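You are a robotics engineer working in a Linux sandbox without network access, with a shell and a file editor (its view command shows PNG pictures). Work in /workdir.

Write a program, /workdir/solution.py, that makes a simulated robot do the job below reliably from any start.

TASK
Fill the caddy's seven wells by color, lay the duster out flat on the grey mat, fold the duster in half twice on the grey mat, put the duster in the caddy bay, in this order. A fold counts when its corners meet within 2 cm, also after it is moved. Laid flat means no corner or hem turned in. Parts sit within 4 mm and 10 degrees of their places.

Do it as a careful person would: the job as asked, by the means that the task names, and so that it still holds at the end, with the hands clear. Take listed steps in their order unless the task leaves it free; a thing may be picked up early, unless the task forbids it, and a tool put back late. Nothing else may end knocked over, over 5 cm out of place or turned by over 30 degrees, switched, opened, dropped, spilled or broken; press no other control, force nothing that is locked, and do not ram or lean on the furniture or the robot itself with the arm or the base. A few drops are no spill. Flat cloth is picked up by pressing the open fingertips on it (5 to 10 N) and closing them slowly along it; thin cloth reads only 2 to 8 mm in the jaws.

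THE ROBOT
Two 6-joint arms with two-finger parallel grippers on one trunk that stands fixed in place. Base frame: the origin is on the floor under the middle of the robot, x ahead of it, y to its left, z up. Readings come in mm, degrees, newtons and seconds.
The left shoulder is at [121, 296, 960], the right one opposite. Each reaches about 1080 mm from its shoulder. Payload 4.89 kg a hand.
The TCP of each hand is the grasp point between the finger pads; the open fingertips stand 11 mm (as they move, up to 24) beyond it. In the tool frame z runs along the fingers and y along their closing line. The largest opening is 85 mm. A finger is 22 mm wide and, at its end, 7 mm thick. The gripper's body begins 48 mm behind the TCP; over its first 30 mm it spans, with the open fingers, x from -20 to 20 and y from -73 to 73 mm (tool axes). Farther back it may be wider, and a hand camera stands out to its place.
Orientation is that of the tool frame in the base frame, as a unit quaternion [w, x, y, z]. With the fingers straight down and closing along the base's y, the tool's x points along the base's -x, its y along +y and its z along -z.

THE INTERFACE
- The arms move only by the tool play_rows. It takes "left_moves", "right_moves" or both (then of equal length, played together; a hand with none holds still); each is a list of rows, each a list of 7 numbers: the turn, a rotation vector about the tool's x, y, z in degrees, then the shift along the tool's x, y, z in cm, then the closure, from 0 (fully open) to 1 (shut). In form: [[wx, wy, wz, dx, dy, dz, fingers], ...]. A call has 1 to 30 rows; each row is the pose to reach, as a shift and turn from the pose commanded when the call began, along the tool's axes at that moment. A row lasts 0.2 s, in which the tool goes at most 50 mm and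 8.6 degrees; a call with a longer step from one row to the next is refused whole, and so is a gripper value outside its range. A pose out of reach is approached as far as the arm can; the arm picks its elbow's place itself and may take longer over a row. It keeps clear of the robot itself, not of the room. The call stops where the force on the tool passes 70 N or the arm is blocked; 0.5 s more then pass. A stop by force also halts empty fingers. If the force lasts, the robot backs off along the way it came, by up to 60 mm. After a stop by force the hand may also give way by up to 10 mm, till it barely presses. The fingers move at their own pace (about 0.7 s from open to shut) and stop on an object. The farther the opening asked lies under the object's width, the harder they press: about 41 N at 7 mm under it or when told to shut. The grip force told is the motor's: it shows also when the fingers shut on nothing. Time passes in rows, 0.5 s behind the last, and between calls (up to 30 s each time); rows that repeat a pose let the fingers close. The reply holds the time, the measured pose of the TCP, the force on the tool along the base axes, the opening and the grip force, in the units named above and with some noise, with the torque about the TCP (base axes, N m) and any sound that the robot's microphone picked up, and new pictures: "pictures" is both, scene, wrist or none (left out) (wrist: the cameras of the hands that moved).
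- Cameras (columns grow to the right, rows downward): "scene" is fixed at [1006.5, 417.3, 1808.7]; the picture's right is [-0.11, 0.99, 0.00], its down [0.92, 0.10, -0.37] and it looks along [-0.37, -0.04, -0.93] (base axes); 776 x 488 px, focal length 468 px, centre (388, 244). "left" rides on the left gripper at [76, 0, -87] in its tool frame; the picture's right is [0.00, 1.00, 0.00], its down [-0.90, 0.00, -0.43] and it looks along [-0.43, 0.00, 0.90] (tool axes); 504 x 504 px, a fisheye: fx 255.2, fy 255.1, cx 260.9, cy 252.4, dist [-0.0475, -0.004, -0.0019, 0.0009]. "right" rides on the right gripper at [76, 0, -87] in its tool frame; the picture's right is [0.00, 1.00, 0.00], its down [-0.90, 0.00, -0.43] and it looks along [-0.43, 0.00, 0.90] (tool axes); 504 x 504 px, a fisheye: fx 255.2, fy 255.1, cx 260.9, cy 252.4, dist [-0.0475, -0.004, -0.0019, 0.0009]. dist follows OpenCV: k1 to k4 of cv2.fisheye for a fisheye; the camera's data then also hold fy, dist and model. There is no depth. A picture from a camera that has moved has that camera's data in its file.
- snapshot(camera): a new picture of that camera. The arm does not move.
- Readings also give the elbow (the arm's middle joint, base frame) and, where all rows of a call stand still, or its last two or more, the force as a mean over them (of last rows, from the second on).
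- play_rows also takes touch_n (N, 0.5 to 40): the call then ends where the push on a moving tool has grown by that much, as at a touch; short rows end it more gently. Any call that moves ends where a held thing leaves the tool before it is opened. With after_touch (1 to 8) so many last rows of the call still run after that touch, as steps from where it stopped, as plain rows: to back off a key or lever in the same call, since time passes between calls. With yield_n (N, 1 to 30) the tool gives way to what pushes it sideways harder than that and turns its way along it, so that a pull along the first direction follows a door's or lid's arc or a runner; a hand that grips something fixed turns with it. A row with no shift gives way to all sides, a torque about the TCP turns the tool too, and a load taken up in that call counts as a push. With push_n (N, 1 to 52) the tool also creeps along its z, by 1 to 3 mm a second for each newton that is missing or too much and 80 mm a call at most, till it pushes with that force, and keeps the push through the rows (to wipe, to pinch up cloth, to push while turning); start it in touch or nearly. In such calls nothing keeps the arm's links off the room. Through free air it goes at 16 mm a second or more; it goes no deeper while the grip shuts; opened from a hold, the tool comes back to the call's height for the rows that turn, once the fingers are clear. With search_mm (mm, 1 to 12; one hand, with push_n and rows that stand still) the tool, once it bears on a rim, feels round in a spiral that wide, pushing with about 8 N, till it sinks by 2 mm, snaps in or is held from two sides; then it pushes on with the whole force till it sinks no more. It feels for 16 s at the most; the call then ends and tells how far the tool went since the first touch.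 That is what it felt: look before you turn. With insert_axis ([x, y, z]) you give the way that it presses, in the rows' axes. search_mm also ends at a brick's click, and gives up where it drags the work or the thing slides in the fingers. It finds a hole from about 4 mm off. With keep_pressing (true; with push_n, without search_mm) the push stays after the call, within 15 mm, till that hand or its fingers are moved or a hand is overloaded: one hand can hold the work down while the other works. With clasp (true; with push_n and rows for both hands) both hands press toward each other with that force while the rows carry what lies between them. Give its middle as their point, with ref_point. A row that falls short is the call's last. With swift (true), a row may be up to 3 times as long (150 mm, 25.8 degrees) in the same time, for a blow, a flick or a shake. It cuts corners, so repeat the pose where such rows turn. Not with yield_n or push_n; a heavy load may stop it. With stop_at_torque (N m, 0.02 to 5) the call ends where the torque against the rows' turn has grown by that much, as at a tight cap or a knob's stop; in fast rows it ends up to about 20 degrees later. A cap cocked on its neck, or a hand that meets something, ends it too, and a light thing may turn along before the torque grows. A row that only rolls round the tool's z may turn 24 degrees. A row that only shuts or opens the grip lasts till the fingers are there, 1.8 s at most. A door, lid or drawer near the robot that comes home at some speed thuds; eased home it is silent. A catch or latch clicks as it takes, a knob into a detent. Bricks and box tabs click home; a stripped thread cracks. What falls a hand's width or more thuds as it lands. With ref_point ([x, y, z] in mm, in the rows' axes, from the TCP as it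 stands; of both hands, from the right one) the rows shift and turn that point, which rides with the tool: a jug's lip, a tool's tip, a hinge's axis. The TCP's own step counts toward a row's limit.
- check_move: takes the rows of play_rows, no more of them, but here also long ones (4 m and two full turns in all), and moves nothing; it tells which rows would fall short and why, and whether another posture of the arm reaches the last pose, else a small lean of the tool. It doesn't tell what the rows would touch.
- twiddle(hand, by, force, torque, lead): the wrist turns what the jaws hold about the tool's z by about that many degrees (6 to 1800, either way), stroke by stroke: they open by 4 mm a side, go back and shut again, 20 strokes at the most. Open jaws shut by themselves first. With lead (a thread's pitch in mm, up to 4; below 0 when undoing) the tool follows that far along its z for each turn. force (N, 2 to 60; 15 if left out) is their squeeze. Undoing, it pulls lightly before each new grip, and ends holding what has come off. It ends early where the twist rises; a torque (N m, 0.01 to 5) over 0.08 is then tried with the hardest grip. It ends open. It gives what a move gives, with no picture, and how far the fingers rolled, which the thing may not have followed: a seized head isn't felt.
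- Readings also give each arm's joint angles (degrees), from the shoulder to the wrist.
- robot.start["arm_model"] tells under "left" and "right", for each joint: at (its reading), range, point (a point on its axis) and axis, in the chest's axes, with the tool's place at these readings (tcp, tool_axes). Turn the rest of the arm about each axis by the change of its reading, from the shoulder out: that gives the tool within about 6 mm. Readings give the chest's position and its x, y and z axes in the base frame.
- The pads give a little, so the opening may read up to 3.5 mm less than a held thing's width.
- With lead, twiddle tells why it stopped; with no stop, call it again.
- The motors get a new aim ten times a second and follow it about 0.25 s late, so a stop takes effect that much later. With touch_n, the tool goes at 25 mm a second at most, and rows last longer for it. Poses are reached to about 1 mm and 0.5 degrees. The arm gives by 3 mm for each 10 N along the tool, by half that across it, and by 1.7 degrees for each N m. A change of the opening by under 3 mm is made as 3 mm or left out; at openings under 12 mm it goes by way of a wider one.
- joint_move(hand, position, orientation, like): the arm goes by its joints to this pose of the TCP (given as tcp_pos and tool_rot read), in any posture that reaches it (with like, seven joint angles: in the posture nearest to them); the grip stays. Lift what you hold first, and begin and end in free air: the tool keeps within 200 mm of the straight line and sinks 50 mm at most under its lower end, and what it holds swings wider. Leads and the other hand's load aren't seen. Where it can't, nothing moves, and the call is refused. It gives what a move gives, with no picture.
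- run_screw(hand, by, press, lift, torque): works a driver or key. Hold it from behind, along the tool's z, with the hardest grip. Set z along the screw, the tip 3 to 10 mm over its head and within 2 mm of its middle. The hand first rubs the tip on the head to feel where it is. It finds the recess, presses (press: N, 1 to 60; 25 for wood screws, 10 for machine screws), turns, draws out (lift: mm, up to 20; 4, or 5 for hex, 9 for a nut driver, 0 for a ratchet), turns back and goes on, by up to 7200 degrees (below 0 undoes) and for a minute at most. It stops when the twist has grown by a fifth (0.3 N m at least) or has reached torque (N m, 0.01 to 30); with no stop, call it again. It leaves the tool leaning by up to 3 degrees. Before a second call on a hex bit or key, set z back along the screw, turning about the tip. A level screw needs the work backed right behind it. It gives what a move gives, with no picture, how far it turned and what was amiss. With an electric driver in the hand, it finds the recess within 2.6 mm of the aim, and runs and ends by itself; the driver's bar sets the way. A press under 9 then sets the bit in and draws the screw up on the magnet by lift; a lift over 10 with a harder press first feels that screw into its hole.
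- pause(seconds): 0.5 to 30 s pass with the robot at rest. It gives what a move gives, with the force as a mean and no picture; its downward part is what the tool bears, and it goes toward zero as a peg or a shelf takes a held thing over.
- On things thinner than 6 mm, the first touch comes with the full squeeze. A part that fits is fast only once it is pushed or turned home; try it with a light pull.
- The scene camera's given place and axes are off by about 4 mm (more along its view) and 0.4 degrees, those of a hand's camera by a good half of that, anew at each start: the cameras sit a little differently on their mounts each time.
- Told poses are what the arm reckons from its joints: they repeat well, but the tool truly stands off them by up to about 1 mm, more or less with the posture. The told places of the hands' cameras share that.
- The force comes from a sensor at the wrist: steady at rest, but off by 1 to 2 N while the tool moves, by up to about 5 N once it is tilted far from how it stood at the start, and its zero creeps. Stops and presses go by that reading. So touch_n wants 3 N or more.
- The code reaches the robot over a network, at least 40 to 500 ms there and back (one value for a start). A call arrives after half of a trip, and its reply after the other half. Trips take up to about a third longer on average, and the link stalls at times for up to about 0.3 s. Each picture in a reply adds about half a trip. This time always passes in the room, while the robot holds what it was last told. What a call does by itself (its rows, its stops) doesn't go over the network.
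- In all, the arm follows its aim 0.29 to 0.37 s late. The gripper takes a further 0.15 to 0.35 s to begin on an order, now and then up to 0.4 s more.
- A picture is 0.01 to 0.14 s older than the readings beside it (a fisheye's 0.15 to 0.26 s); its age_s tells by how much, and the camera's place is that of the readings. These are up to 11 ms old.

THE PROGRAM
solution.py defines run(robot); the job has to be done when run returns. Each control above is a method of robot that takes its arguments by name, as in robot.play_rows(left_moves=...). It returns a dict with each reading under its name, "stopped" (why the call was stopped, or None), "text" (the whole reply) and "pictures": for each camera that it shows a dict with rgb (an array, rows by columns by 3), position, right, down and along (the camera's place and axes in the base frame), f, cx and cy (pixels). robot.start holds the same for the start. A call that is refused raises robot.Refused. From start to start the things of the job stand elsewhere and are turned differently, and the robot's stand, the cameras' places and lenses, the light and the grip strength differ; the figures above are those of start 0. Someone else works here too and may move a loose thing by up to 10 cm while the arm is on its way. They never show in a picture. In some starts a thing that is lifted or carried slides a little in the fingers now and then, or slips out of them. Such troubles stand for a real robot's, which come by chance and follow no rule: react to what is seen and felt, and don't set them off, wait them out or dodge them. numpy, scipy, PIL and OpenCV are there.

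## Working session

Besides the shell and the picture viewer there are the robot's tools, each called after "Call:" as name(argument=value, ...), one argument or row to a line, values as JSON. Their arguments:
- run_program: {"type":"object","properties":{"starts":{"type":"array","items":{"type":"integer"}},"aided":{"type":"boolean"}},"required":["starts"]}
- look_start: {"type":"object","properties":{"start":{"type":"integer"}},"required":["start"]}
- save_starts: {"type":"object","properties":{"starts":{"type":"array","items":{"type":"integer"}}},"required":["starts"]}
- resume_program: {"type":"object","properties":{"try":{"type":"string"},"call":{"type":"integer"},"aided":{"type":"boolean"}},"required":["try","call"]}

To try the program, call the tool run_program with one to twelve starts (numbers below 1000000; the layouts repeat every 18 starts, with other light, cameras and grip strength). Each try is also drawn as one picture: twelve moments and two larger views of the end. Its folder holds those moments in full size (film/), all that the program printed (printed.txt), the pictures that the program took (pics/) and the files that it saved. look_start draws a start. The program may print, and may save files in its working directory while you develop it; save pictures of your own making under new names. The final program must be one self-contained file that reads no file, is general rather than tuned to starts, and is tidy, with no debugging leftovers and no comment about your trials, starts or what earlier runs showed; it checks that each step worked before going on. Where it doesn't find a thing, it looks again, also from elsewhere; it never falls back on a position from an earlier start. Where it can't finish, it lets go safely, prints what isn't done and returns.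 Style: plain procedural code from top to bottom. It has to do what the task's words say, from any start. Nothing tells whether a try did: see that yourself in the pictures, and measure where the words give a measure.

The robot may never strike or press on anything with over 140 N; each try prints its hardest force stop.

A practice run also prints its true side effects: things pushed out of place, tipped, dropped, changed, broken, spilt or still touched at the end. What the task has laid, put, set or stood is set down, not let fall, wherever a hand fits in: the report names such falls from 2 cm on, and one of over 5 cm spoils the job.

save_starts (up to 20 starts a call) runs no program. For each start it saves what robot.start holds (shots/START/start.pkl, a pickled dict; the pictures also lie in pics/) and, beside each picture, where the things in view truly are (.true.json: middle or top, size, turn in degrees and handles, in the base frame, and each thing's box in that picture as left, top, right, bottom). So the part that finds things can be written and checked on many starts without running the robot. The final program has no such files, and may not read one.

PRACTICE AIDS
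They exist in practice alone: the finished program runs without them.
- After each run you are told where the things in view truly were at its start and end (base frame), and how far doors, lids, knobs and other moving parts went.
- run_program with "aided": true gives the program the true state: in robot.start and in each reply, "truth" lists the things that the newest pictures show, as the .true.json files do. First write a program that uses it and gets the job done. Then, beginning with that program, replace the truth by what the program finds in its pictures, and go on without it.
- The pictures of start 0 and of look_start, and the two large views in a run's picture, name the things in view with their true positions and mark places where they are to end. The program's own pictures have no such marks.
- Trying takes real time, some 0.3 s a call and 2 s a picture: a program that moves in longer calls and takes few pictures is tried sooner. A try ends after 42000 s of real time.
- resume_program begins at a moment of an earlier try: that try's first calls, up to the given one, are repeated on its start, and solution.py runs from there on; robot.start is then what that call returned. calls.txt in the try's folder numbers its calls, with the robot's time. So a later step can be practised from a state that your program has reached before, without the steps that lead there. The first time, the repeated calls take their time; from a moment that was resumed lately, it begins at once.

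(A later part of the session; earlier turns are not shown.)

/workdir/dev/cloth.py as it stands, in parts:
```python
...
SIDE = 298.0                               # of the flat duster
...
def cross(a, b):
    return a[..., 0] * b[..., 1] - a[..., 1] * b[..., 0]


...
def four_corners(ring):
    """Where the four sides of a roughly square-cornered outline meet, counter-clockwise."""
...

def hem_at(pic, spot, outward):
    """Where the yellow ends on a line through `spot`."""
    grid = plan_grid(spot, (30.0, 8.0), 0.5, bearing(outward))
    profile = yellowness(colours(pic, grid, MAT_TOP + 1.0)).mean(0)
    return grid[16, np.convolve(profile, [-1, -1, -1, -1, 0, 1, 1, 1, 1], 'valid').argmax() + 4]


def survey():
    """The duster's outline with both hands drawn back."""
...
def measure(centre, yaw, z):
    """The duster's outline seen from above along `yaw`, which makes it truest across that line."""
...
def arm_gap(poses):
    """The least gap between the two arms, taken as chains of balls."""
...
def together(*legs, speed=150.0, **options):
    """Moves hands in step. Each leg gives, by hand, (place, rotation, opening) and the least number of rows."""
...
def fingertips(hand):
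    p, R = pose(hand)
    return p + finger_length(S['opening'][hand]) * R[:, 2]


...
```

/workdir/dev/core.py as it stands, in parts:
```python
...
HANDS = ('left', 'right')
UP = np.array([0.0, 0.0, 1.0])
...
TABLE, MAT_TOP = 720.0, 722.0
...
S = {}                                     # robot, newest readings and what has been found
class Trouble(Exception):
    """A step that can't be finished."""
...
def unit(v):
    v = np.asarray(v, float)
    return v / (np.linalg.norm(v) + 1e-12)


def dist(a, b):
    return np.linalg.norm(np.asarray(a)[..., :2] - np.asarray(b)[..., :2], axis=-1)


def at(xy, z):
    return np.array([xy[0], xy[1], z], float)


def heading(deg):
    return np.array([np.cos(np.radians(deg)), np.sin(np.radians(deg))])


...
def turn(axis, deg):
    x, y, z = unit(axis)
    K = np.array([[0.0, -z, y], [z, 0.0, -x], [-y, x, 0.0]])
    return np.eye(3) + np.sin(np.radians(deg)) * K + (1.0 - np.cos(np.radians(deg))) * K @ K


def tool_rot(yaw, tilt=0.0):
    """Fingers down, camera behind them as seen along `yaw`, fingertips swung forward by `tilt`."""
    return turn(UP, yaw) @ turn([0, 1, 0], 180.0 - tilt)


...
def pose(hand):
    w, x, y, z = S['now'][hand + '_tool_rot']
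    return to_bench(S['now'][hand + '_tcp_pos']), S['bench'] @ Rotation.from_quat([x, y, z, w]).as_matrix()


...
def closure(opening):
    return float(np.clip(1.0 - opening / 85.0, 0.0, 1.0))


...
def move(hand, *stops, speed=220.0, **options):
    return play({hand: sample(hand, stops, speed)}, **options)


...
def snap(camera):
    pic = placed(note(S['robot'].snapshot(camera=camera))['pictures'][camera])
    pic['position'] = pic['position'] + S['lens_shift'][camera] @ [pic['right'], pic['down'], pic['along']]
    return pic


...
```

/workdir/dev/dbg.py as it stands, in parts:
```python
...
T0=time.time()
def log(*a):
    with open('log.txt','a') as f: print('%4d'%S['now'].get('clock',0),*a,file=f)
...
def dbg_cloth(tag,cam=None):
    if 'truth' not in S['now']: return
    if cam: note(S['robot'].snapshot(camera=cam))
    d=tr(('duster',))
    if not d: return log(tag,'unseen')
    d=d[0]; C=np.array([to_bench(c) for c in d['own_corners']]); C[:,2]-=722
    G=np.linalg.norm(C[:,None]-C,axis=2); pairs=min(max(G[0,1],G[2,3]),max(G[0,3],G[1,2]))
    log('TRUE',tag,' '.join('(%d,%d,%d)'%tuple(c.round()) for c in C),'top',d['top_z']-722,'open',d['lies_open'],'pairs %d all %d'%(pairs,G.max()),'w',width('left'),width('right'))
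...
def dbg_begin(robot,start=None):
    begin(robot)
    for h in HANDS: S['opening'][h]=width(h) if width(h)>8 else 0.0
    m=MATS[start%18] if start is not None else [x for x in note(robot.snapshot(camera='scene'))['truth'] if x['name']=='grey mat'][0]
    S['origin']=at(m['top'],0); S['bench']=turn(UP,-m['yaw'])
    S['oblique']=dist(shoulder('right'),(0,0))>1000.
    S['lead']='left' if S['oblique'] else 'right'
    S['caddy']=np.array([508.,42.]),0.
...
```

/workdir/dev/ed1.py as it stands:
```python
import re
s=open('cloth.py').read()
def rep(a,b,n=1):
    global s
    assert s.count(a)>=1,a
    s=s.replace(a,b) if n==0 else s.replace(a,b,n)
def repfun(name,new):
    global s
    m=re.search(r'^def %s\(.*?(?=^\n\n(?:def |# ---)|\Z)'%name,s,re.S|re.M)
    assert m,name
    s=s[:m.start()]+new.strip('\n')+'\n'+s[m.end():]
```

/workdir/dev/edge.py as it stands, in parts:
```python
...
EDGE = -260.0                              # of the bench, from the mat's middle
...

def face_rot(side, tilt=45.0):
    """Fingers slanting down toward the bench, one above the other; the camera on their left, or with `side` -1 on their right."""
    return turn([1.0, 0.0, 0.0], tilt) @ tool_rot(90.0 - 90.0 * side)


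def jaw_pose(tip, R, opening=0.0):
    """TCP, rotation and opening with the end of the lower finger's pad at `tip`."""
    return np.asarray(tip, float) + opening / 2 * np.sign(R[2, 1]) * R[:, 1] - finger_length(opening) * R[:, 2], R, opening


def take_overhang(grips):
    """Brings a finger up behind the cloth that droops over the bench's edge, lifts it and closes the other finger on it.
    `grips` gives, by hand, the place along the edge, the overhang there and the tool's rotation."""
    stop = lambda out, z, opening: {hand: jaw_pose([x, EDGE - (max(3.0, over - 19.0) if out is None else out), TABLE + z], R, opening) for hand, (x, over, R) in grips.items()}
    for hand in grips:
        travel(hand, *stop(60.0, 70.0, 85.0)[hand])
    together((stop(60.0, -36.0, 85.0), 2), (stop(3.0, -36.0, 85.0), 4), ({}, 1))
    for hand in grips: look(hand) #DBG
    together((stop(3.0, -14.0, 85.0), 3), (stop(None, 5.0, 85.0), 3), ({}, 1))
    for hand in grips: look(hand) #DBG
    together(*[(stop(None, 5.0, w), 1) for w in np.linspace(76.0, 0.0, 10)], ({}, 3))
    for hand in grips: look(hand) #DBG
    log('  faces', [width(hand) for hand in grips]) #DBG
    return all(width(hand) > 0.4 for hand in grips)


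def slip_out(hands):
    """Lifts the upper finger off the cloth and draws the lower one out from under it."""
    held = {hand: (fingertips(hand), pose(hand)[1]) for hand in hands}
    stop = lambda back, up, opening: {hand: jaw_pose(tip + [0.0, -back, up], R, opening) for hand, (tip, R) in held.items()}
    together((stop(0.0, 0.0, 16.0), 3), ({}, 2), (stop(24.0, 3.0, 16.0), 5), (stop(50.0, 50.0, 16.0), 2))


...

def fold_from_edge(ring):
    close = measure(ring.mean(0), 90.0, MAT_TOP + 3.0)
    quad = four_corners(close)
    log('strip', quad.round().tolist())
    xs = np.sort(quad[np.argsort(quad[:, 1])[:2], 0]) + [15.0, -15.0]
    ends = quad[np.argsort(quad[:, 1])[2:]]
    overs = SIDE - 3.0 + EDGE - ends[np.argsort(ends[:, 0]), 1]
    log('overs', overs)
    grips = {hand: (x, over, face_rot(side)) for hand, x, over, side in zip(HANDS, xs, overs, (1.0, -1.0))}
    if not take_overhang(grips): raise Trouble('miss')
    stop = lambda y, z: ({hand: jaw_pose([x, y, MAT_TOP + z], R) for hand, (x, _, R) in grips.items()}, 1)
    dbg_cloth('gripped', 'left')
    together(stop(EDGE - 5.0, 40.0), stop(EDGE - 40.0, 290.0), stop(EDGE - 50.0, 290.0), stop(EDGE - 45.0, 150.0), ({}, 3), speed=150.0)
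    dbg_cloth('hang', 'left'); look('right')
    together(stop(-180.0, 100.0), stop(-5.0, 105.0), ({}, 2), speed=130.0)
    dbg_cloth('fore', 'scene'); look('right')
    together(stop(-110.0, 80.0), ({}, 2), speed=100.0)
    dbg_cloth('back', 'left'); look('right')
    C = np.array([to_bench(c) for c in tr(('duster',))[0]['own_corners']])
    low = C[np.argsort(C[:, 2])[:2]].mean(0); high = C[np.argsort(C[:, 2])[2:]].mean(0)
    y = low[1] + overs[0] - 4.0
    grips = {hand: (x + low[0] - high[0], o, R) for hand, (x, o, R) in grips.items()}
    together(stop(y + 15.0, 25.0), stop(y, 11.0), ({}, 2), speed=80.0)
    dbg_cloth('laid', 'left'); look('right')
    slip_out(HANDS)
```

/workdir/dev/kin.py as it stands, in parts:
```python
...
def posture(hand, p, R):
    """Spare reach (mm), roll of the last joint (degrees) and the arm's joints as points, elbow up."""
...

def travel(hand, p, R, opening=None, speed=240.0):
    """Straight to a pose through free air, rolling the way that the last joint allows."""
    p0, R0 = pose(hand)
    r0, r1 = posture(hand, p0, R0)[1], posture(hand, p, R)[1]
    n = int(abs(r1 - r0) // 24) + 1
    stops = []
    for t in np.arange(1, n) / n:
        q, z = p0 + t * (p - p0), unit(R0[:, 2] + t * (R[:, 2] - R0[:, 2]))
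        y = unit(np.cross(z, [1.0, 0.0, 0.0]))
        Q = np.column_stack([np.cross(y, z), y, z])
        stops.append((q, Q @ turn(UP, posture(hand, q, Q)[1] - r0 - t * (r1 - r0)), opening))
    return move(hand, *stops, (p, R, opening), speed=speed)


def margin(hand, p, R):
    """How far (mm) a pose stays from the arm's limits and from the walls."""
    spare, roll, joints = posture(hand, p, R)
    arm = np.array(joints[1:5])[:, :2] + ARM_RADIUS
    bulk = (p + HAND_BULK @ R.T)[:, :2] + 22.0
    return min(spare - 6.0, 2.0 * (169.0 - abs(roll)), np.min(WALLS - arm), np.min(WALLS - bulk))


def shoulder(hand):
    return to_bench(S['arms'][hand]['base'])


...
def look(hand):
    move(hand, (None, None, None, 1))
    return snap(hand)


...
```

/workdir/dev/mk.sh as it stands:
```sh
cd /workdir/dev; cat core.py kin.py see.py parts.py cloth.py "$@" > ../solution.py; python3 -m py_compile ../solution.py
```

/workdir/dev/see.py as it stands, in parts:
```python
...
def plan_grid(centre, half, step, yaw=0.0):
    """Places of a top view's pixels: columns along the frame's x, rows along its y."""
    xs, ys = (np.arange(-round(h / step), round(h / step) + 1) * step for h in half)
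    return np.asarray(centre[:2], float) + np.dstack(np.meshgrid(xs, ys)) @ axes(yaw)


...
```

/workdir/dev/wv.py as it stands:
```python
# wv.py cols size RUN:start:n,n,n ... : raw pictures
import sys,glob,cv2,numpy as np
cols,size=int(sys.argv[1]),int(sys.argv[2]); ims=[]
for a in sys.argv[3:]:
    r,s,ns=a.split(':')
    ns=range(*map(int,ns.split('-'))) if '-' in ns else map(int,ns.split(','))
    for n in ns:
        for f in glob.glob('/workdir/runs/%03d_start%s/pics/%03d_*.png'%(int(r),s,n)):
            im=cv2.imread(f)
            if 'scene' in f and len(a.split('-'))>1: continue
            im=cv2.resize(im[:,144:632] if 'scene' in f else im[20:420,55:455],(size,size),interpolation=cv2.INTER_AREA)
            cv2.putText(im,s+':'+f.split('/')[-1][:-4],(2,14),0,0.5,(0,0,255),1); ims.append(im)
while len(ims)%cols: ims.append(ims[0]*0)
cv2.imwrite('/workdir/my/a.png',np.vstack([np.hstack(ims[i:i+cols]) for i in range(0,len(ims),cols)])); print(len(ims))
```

View /workdir/my/a.png

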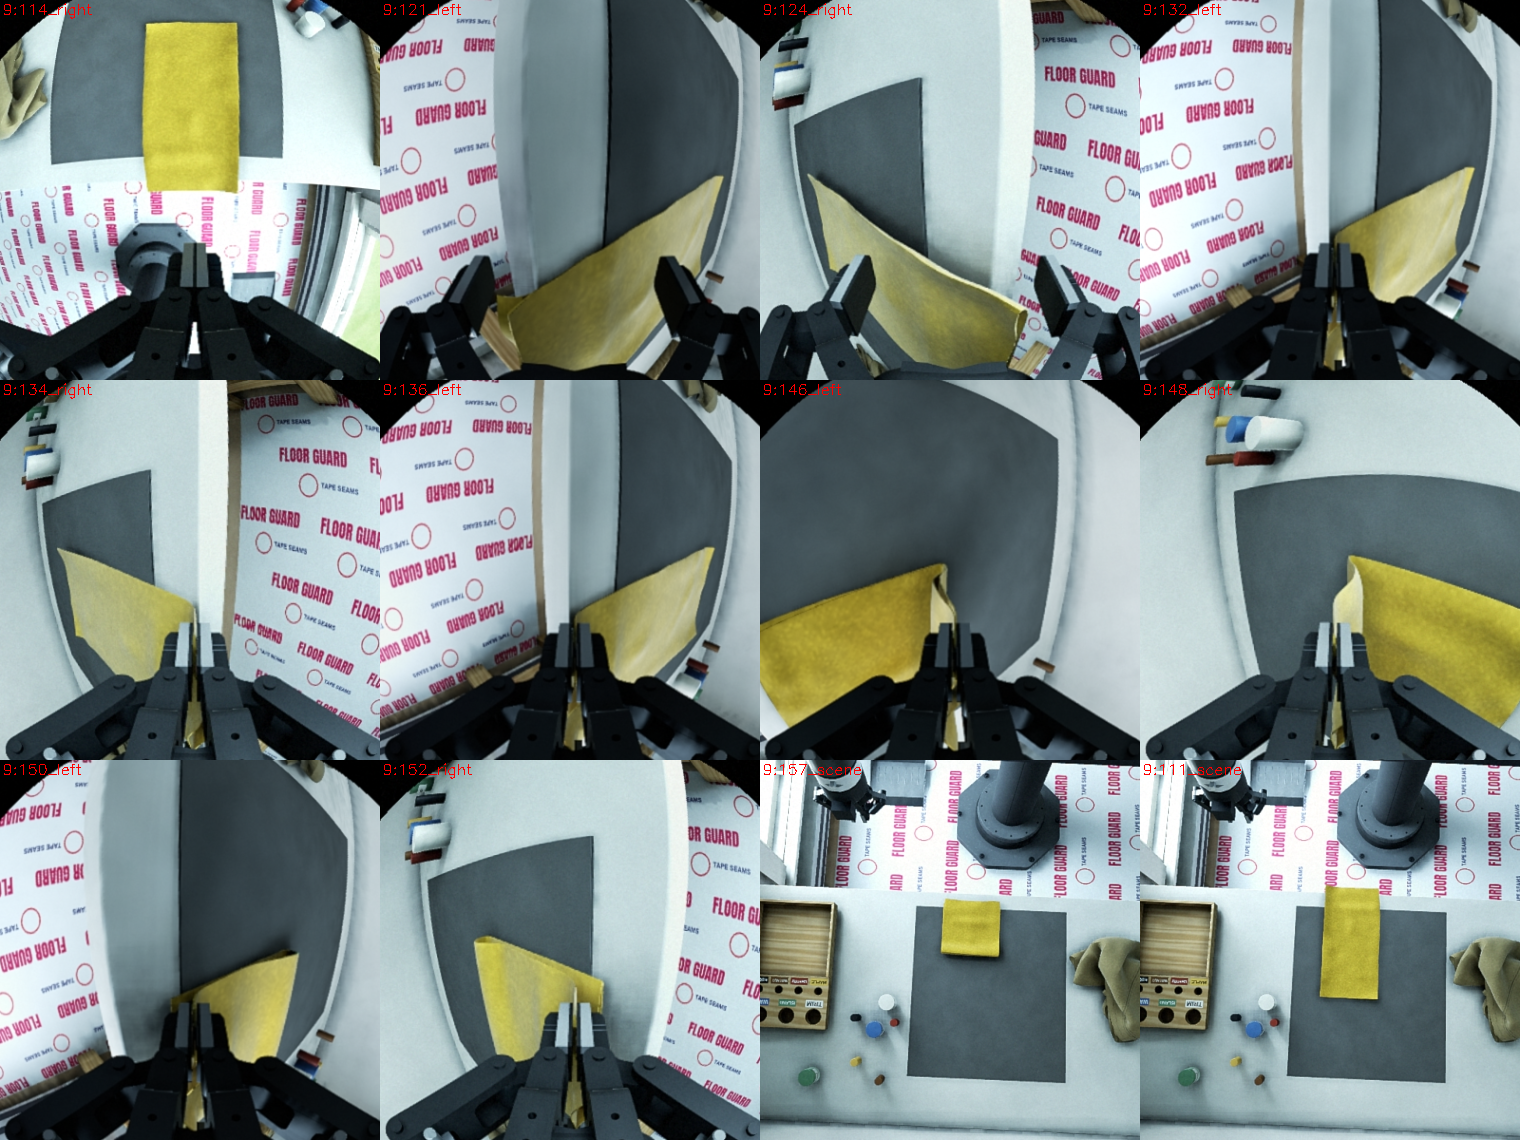

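```bash
cd /workdir/dev; python3 - <<'EOF'
s=open('kin.py').read()
a=s.index('def travel('); b=s.index('def margin(')
s=s[:a]+'''def travel(hand, p, R, opening=None, speed=240.0):
    """To a pose through free air, round the arm's own shoulder, rolling the way that the last joint allows."""
    p0, R0 = pose(hand)
    r0, r1 = posture(hand, p0, R0)[1], posture(hand, p, R)[1]
    outward = lambda q, z: at(q - S['arms'][hand]['hand'] * z - shoulder(hand), 0.0)
    nearest = min(380.0, *(np.linalg.norm(outward(q, Q[:, 2])) for q, Q in ((p0, R0), (p, R))))
    n = int(max(abs(r1 - r0) / 24.0, dist(p, p0) / 144.0)) + 1
    stops = []
    for t in np.arange(1, n) / n:
        q, z = p0 + t * (p - p0), unit(R0[:, 2] + t * (R[:, 2] - R0[:, 2]))
        q += max(nearest - np.linalg.norm(outward(q, z)), 0.0) * unit(outward(q, z))
        y = unit(np.cross(z, [1.0, 0.0, 0.0]))
        Q = np.column_stack([np.cross(y, z), y, z])
        stops.append((q, Q @ turn(UP, posture(hand, q, Q)[1] - r0 - t * (r1 - r0)), opening))
    return move(hand, *stops, (p, R, opening), speed=speed)


'''+s[b:]
open('kin.py','w').write(s)
s=open('edge.py').read()
a=s.index('def fold_from_edge(')
s=s[:a]+'''def face_stop(xs, y, z, tilt):
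    """Poses of the shut hands with their fingertips on a line across the mat, slanting as much more as the reach asks for."""
    stops = {}
    for hand, x, y in zip(HANDS, xs, np.broadcast_to(y, 2)):
        slants = [jaw_pose([x, y, MAT_TOP + z], face_rot(hand, slant)) for slant in np.arange(tilt, 61.0, 3.0)]
        stops[hand] = next((stop for stop in slants if margin(hand, *stop[:2]) > 6.0), slants[-1])
    return stops, 1


def trailing_corner(hand, x):
    """The near corner, on this hand's side, of the cloth that trails from the hands."""
    pic, outward = snap(hand), heading(180.0 if hand == 'left' else 0.0)
    end = hem_at(pic, np.array([x, -205.0]), heading(-90.0), 45.0)
    side = hem_at(pic, end + 15.0 * outward + [0.0, 18.0], outward, 35.0)
    return np.array([side[0], hem_at(pic, np.array([side[0], end[1]]) - 14.0 * outward, heading(-90.0), 15.0)[1]])


def fold_from_edge(ring):
    close = measure(ring.mean(0), 90.0, MAT_TOP + 3.0)
    quad = four_corners(close)
    log('strip', quad.round().tolist())
    band = close[abs(close[:, 1] - EDGE - 8.0) < 8.0]
    sides = np.array([band[:, 0].min(), band[:, 0].max()])
    xs = sides + [16.0, -16.0]
    near = np.array([close[abs(close[:, 0] - x) < 10.0, 1].min() for x in xs])
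    far = np.array([close[(abs(close[:, 0] - x) < 10.0), 1].max() for x in np.sort(quad[np.argsort(quad[:, 1])[2:], 0]) + [20.0, -20.0]])
    overs = (EDGE - near) * 1.25
    log('sides', sides, 'overs', overs, 'by far', SIDE + EDGE - far)
    if not take_overhang({hand: (x, over, face_rot(hand)) for hand, x, over in zip(HANDS, xs, overs)}): raise Trouble('miss')
    dbg_cloth('gripped', 'left')
    stop = lambda *place: face_stop(xs, *place)
    together(stop(EDGE - 5.0, 40.0, 45.0), stop(EDGE - 30.0, 290.0, 15.0), stop(EDGE - 42.0, 290.0, 15.0), stop(EDGE - 38.0, 170.0, 15.0), ({}, 3), speed=150.0)
    dbg_cloth('hang', 'left')
    together(stop(-180.0, 100.0, 15.0), stop(-50.0, 95.0, 21.0), stop(35.0, 85.0, 27.0), ({}, 2), speed=130.0)
    dbg_cloth('fore', 'scene')
    together(stop(-120.0, 80.0, 15.0), ({}, 3), speed=100.0)
    corners = np.array([trailing_corner(hand, x) for hand, x in zip(HANDS, xs)])
    dbg_cloth('back')
    log('  trailing', corners.round(1).tolist())
    xs = xs + np.mean(corners[:, 0] - sides)
    ys = corners[:, 1] + overs - 3.0 + 6.0
    together(stop(ys + 15.0, 25.0, 40.0), stop(ys, 11.0, 45.0), ({}, 2), speed=80.0)
    dbg_cloth('laid', 'left'); look('right')
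    slip_out(HANDS)
'''
s=s.replace('''def face_rot(side, tilt=45.0):
    """Fingers slanting down toward the bench, one above the other; the camera on their left, or with `side` -1 on their right."""
    return turn([1.0, 0.0, 0.0], tilt) @ tool_rot(90.0 - 90.0 * side)''','''def face_rot(hand, tilt=45.0):
    """Fingers slanting down toward the bench, one above the other, the camera on the side away from the other hand."""
    return turn([1.0, 0.0, 0.0], tilt) @ tool_rot(0.0 if hand == 'left' else 180.0)''')
s=s.replace("opening / 2 * np.sign(R[2, 1]) * R[:, 1]","opening / 2 * np.sign(R[1, 1]) * R[:, 1]")
s=s.replace("stop(60.0,","stop(40.0,")
open('edge.py','w').write(s)
exec(open('ed1.py').read())
rep('''def hem_at(pic, spot, outward):''','''def hem_at(pic, spot, outward, reach=30.0):''')
rep("plan_grid(spot, (30.0, 8.0), 0.5","plan_grid(spot, (reach, 8.0), 0.5")
open('cloth.py','w').write(s)
EOF
cat > e15.py <<'EOF'

def run(robot):
    dbg_begin(robot)
    log('WELLS')
    try:
        fold_from_edge(survey())
        ring = survey()
    except Trouble as t: log('TROUBLE',t)
    log('END',time.time()-T0)
EOF
sh mk.sh edge.py dbg.py e15.py; grep -n "snapshot" ../runs/112_start5/calls.txt | tail -8; grep -n "snapshot" ../runs/111_start9/calls.txt | tail -20 | head -8
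```

```text
98:98 288.0 s snapshot
101:101 297.8 s snapshot
107:107 315.2 s snapshot
109:109 317.0 s snapshot
112:112 320.1 s snapshot
114:114 321.9 s snapshot
117:117 326.0 s snapshot
119:119 329.5 s snapshot
66:66 178.2 s snapshot
75:75 210.3 s snapshot
82:82 230.8 s snapshot
85:85 239.1 s snapshot
91:91 259.1 s snapshot
93:93 260.7 s snapshot
96:96 264.6 s snapshot
98:98 266.2 s snapshot
```

Call:
resume_program(
  try="112_start5",
  call=98,
  aided=true,
)

```text
start 5: the program ran to its end; ended at 369 s after 39 calls; force stops 0; side effects: none; picture: runs/114_start5/film.png
truly, at the start (base frame, mm): paint pot middle [936.0, 420.0, 746.0], turned 73.0 degrees; paint pot middle [863.0, 346.0, 746.0], turned -86.0 degrees; paint pot middle [847.0, 468.0, 746.0], turned -79.0 degrees; wax stick middle [1041.0, 483.0, 745.0], turned 9.0 degrees; wax stick middle [928.0, 497.0, 745.0], turned 20.0 degrees; wax stick middle [898.0, 585.0, 745.0], turned -138.0 degrees; wax stick middle [793.0, 375.0, 745.0], turned -44.0 degrees; duster middle [707.0, 240.0, 736.0], its own corners [[630.0, 251.0, 721.0], [630.0, 160.0, 721.0], [795.0, 315.0, 721.0], [693.0, 367.0, 722.0]], 36% lying open; grey mat top [582.0, 547.0, 722.0], turned -45.0 degrees; caddy bay top [862.0, 108.0, 726.0], turned -45.0 degrees; work shorts middle [310.0, 776.0, 746.0], its own corners (two of the hem, then the upper outer ends) [[384.0, 811.0, 721.0], [265.0, 680.0, 721.0], [314.0, 787.0, 741.0], [342.0, 773.0, 748.0]], the middle of its top edge [389.0, 799.0, 744.0], 21% lying open; touch-up caddy middle [906.0, 152.0, 738.0], turned -45.0 degrees
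truly, at the end (base frame, mm): paint pot middle [936.0, 420.0, 746.0], turned 73.0 degrees; paint pot middle [863.0, 346.0, 746.0], turned -86.0 degrees; paint pot middle [847.0, 468.0, 746.0], turned -79.0 degrees; wax stick middle [1041.0, 483.0, 745.0], turned 9.0 degrees; wax stick middle [928.0, 497.0, 745.0], turned 20.0 degrees; wax stick middle [898.0, 585.0, 745.0], turned -138.0 degrees; wax stick middle [793.0, 375.0, 745.0], turned -44.0 degrees; duster middle [589.0, 366.0, 726.0], its own corners [[496.0, 364.0, 727.0], [494.0, 363.0, 738.0], [491.0, 366.0, 724.0], [487.0, 359.0, 724.0]], 26% lying open; grey mat top [582.0, 547.0, 722.0], turned -45.0 degrees; caddy bay top [862.0, 108.0, 726.0], turned -45.0 degrees; folded work shorts middle [71.0, 1007.0, 744.0], turned -44.0 degrees; folded work shorts middle [63.0, 1006.0, 728.0], turned -46.0 degrees; work shorts middle [310.0, 776.0, 746.0], its own corners (two of the hem, then the upper outer ends) [[384.0, 811.0, 721.0], [265.0, 680.0, 721.0], [314.0, 787.0, 741.0], [342.0, 773.0, 748.0]], the middle of its top edge [389.0, 799.0, 744.0], 21% lying open
```

```bash
cd /workdir; cut -c1-220 runs/114_start5/log.txt; ls runs/114_start5/pics | grep png | tail -18 | tr '\n' ' '; cd dev; python3 wv.py 4 380 114:5:$(ls ../runs/114_start5/pics | grep png | tail -16 | cut -d_ -f1 | sed 's/^0*//' | tr '\n' ',' | sed 's/,$//')
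```

```text
 288 WELLS
 288 TRUE survey (60,-274,-3) (66,-272,15) (60,21,11) (57,23,1) top 16.0 open 0.51 pairs 18 all 297 w 30.4 29.9
 306 strip [[200.0, -272.0], [201.0, 22.0], [49.0, 26.0], [64.0, -272.0]]
 306 sides [ 66.02 201.99] overs [14.99 16.25] by far [11.79 14.91]
 334   faces [2.3, 2.0]
 334 TRUE gripped (62,-269,10) (62,-274,17) (58,16,11) (57,23,1) top 17.0 open 0.52 pairs 12 all 297 w 2.3 2.0
 339 SHORT  ['ut of reach, approached as far as the arm can: row 10 (row 10: the arm would meet the other arm; short by 15.0 mm and 2.0 degrees)']
 339 TRUE hang (67,-289,258) (67,-291,266) (65,-226,5) (64,-223,-1) top 271.0 open 0.15 pairs 8 all 275 w 2.3 2.0
 344 TRUE fore (50,35,90) (50,32,96) (64,-190,5) (65,-198,5) top 96.0 open 0.42 pairs 8 all 248 w 2.3 2.0
 348 TRUE back (63,-122,86) (63,-124,93) (64,-190,4) (65,-198,5) top 94.0 open 0.27 pairs 8 all 115 w 2.3 2.0
 348   trailing [[64.5, -199.5], [211.0, -193.0]]
 352 TRUE laid (69,-185,14) (68,-190,20) (64,-192,3) (66,-200,2) top 24.0 open 0.26 pairs 8 all 20 w 2.3 2.0
 367 TRUE survey (69,-190,5) (68,-192,16) (64,-192,2) (66,-200,2) top 18.0 open 0.26 pairs 11 all 16 w 16.5 15.7
 367 END 345.3267436027527
130_scene.png 131_scene.png 132_scene.png 135_left.png 142_left.png 144_right.png 148_left.png 150_right.png 153_left.png 155_right.png 156_left.png 158_left.png 161_scene.png 163_left.png 164_right.png 166_left.png 168_right.png 173_scene.png 16
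```

View /workdir/my/a.png

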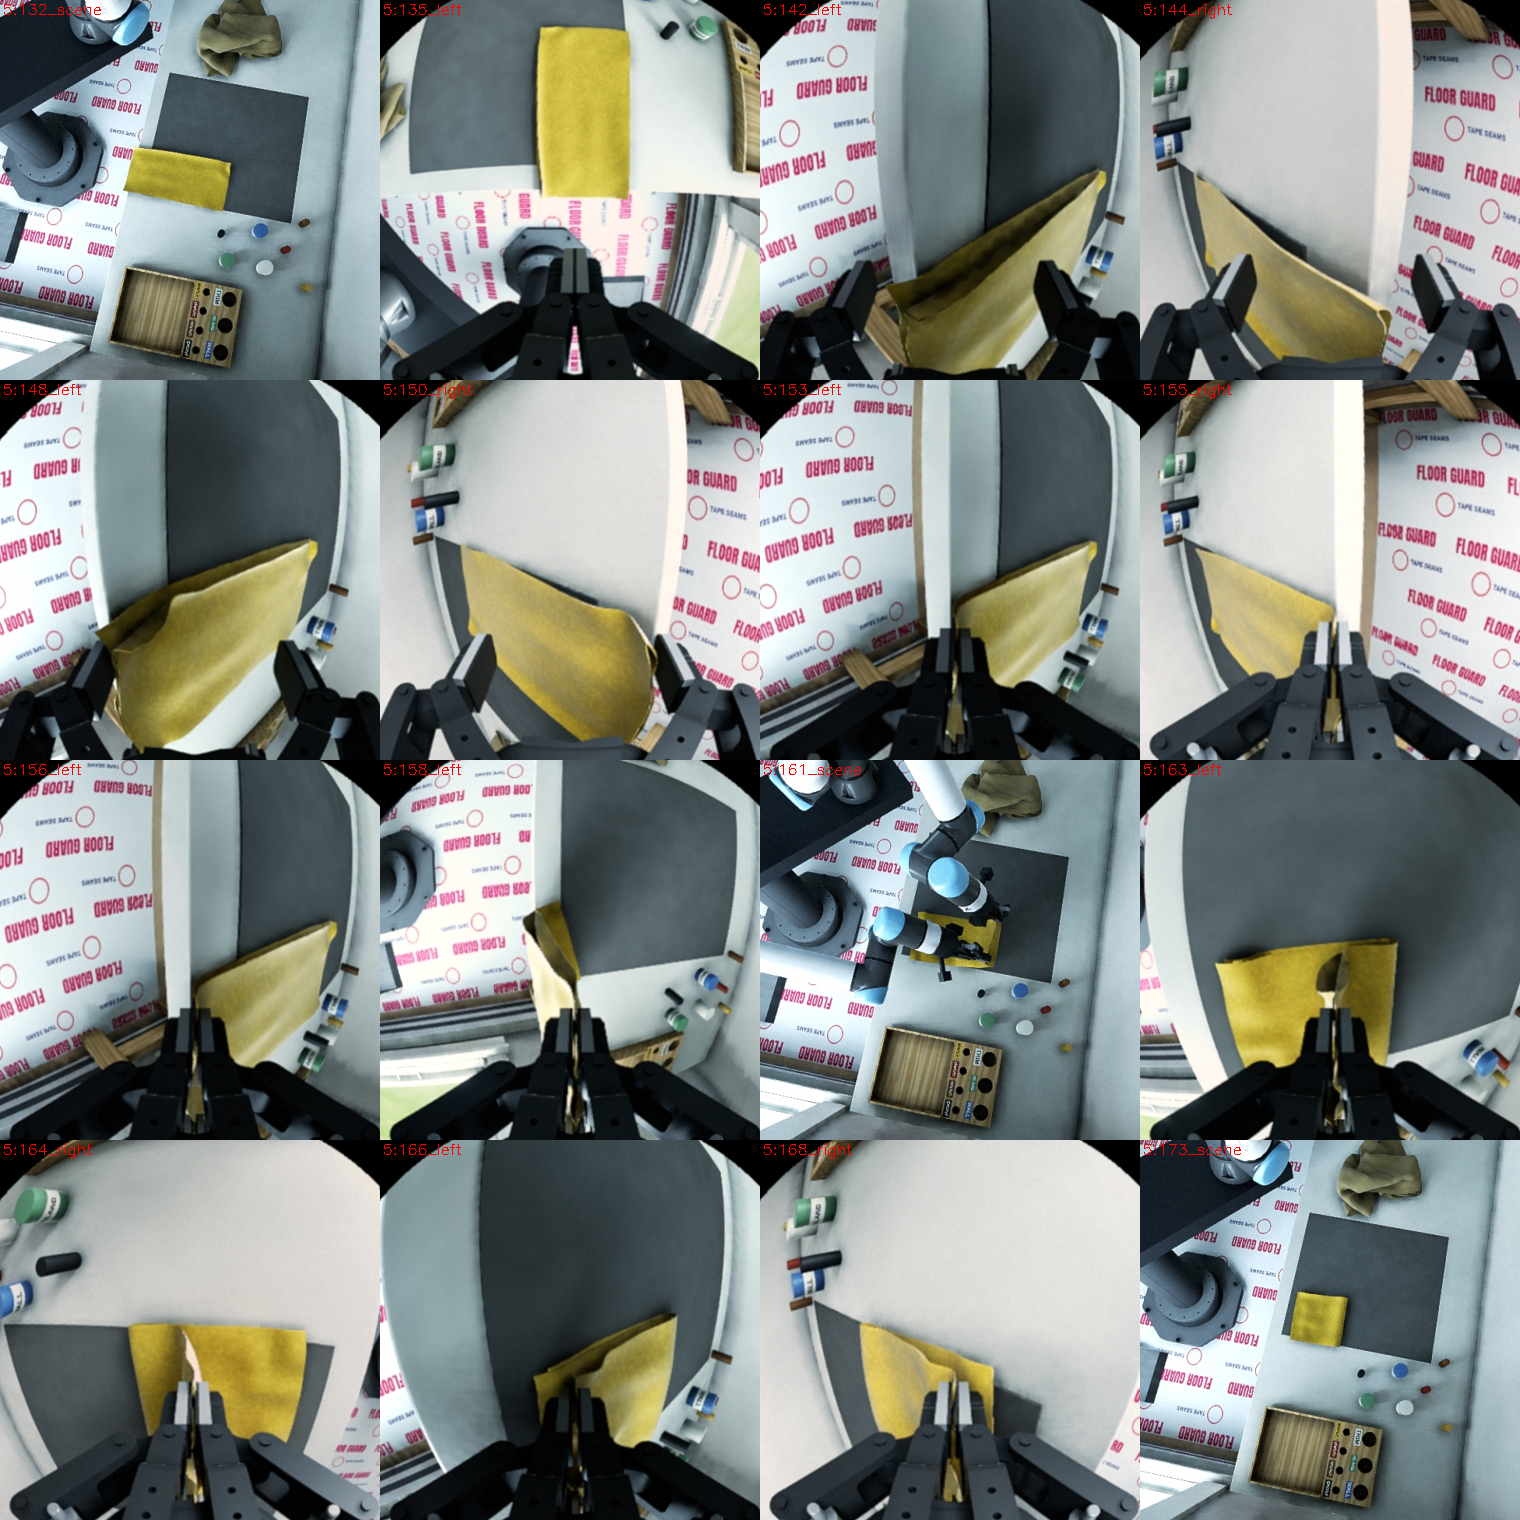

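```bash
cd /workdir/dev; grep -n "" ../runs/114_start5/calls.txt | sed -n 18,30p; cat > e14.py <<'EOF'

def chk2(*legs):
    mv={}
    for hand in HANDS:
        p,R=pose(hand)
        mv[hand+'_moves']=[[*np.degrees(Rotation.from_matrix(R.T @ Q).as_rotvec()).tolist(), *(R.T @ (q - p) / 10).tolist(), closure(w)] for q,Q,w in [l[hand] for l in legs]]
    try: return S['robot'].check_move(**mv)['text']
    except Exception as e: return 'EXC '+str(e)
def run(robot):
    dbg_begin(robot)
    log([fingertips(h) for h in HANDS])
    for dx in (0,-25):
     for sep in (104,120):
      for lean in (0,6):
       for tilt in (15,25,35,45):
        xs=np.array([186-sep,186.])+dx
        def st(y,z,t):
            return {h:jaw_pose([x,y,MAT_TOP+z],turn([0,1,0],l)@face_rot(h,t)) for h,x,l in zip(HANDS,xs,(-lean,lean))}
        legs=[st(EDGE-5,40,45),st(EDGE-30,290,tilt),st(EDGE-42,290,tilt),st(EDGE-38,170,tilt),st(-180,100,tilt),st(-120,80,tilt)]
        log(dx,sep,lean,tilt,[round(arm_gap({h:l[h][:2] for h in HANDS})) for l in legs],chk2(*legs).replace('\n',' ')[:200])
EOF
sh mk.sh edge.py dbg.py e14.py
```

```text
18:18 47.2 s play_rows
19:19 48.4 s play_rows
20:20 48.8 s snapshot
21:21 52.6 s play_rows
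22:22 53.9 s play_rows
23:23 54.3 s snapshot
24:24 56.7 s play_rows
25:25 59.1 s play_rows
26:26 70.1 s play_rows
27:27 72.5 s play_rows
28:28 78.5 s play_rows
29:29 81.1 s play_rows
30:30 85.7 s play_rows
```

```bash
cd /workdir/dev; tail -22 ../runs/114_start5/calls.txt
```

```text
116 327.7 s snapshot
117 331.5 s play_rows
118 332.7 s play_rows
119 333.2 s snapshot
120 334.6 s play_rows
121 335.0 s snapshot
122 335.6 s snapshot
123 339.0 s play_rows
124 339.5 s snapshot
125 344.7 s play_rows
126 345.2 s snapshot
127 348.6 s play_rows
128 349.0 s snapshot
129 349.7 s snapshot
130 352.9 s play_rows
131 353.3 s snapshot
132 354.7 s play_rows
133 355.2 s snapshot
134 358.8 s play_rows
135 364.0 s play_rows
136 367.8 s play_rows
137 368.2 s snapshot
```

Call:
resume_program(
  try="114_start5",
  call=122,
  aided=true,
)

```text
start 5: the program ran to its end; ended at 351 s after 33 calls; force stops 0; side effects: tu cloth is still touched; picture: runs/115_start5/film.png
truly, at the start (base frame, mm): paint pot middle [936.0, 420.0, 746.0], turned 73.0 degrees; paint pot middle [863.0, 346.0, 746.0], turned -86.0 degrees; paint pot middle [847.0, 468.0, 746.0], turned -79.0 degrees; wax stick middle [1041.0, 483.0, 745.0], turned 9.0 degrees; wax stick middle [928.0, 497.0, 745.0], turned 20.0 degrees; wax stick middle [898.0, 585.0, 745.0], turned -138.0 degrees; wax stick middle [793.0, 375.0, 745.0], turned -44.0 degrees; duster middle [707.0, 240.0, 736.0], its own corners [[630.0, 251.0, 721.0], [630.0, 160.0, 721.0], [795.0, 315.0, 721.0], [693.0, 367.0, 722.0]], 36% lying open; grey mat top [582.0, 547.0, 722.0], turned -45.0 degrees; caddy bay top [862.0, 108.0, 726.0], turned -45.0 degrees; work shorts middle [310.0, 776.0, 746.0], its own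 corners (two of the hem, then the upper outer ends) [[384.0, 811.0, 721.0], [265.0, 680.0, 721.0], [314.0, 787.0, 741.0], [342.0, 773.0, 748.0]], the middle of its top edge [389.0, 799.0, 744.0], 21% lying open; touch-up caddy middle [906.0, 152.0, 738.0], turned -45.0 degrees
truly, at the end (base frame, mm): paint pot middle [936.0, 420.0, 746.0], turned 73.0 degrees; paint pot middle [863.0, 346.0, 746.0], turned -86.0 degrees; paint pot middle [847.0, 468.0, 746.0], turned -79.0 degrees; wax stick middle [1041.0, 483.0, 745.0], turned 9.0 degrees; wax stick middle [928.0, 497.0, 745.0], turned 20.0 degrees; wax stick middle [898.0, 585.0, 745.0], turned -138.0 degrees; wax stick middle [793.0, 375.0, 745.0], turned -44.0 degrees; duster middle [582.0, 368.0, 724.0], its own corners [[435.0, 313.0, 732.0], [432.0, 310.0, 739.0], [634.0, 517.0, 733.0], [639.0, 523.0, 723.0]], 52% lying open; grey mat top [582.0, 547.0, 722.0], turned -45.0 degrees; caddy bay top [862.0, 108.0, 726.0], turned -45.0 degrees; touch-up caddy middle [906.0, 152.0, 738.0], turned -45.0 degrees
```

```bash
cd /workdir; cut -c1-250 runs/115_start5/log.txt
```

```text
 335 [array([  81.74, -262.63,  725.78]), array([ 186.44, -262.7 ,  724.97])]
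 335 0 104 0 15 [4, 4, 4, 4, 4, 4] left hand would fall short: row 2 (row 2: the arm would meet the other arm; short by 19.0 mm and 2.0 degrees; another posture of the arm reaches the last pose)
 335 0 104 0 25 [4, 4, 4, 4, 4, 4] left hand would fall short: row 2, 3 (row 2: the arm would meet the other arm; short by 46.0 mm and 3.0 degrees; another posture of the arm reaches the last pose)
 335 0 104 0 35 [4, 4, 4, 4, 4, 4] left hand would fall short: row 2, 3 (row 2: the arm would meet the other arm; short by 46.0 mm and 2.0 degrees; another posture of the arm reaches the last pose)
 335 0 104 0 45 [4, 4, 4, 4, 4, 4] left hand would fall short: row 2, 3 (row 2: the arm would meet the other arm; short by 37.0 mm and 0.0 degrees; another posture of the arm reaches the last pose) right hand would fall short: row 4 (r
 335 0 104 6 15 [24, 31, 31, 31, 31, 31] every row is in reach
 335 0 104 6 25 [24, 29, 29, 29, 29, 29] every row is in reach
 335 0 104 6 35 [24, 27, 27, 27, 27, 27] every row is in reach
 335 0 104 6 45 [24, 24, 24, 24, 24, 24] every row is in reach
 335 0 120 0 15 [20, 20, 20, 20, 20, 20] every row is in reach
 335 0 120 0 25 [20, 20, 20, 20, 20, 20] every row is in reach
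 335 0 120 0 35 [20, 20, 20, 20, 20, 20] every row is in reach
 335 0 120 0 45 [20, 20, 20, 20, 20, 20] every row is in reach
 335 0 120 6 15 [40, 47, 47, 47, 47, 47] every row is in reach
 335 0 120 6 25 [40, 45, 45, 45, 45, 45] every row is in reach
 335 0 120 6 35 [40, 43, 43, 43, 43, 43] every row is in reach
 335 0 120 6 45 [40, 40, 40, 40, 40, 40] every row is in reach
 335 -25 104 0 15 [4, 4, 4, 4, 4, 4] left hand would fall short: row 2, 3 (row 2: the arm would meet the other arm; short by 11.0 mm and 1.0 degrees; another posture of the arm reaches the last pose)
 335 -25 104 0 25 [4, 4, 4, 4, 4, 4] left hand would fall short: row 2, 3 (row 2: the arm would meet the other arm; short by 48.0 mm and 3.0 degrees; another posture of the arm reaches the last pose) right hand would fall short: row 3, 4
 335 -25 104 0 35 [4, 4, 4, 4, 4, 4] left hand would fall short: row 2, 3 (row 2: the arm would meet the other arm; short by 48.0 mm and 2.0 degrees; another posture of the arm reaches the last pose)
 335 -25 104 0 45 [4, 4, 4, 4, 4, 4] left hand would fall short: row 2, 3 (row 2: the arm would meet the other arm; short by 35.0 mm and 0.0 degrees; another posture of the arm reaches the last pose) right hand would fall short: row 4 (r
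 335 -25 104 6 15 [24, 31, 31, 31, 31, 31] every row is in reach
 335 -25 104 6 25 [24, 29, 29, 29, 29, 29] every row is in reach
 335 -25 104 6 35 [24, 27, 27, 27, 27, 27] every row is in reach
 335 -25 104 6 45 [24, 24, 24, 24, 24, 24] every row is in reach
 335 -25 120 0 15 [20, 20, 20, 20, 20, 20] every row is in reach
 335 -25 120 0 25 [20, 20, 20, 20, 20, 20] every row is in reach
 335 -25 120 0 35 [20, 20, 20, 20, 20, 20] every row is in reach
 335 -25 120 0 45 [20, 20, 20, 20, 20, 20] every row is in reach
 335 -25 120 6 15 [40, 47, 47, 47, 47, 47] every row is in reach
 335 -25 120 6 25 [40, 45, 45, 45, 45, 45] every row is in reach
 335 -25 120 6 35 [40, 43, 43, 43, 43, 43] every row is in reach
 335 -25 120 6 45 [40, 40, 40, 40, 40, 40] every row is in reach
```

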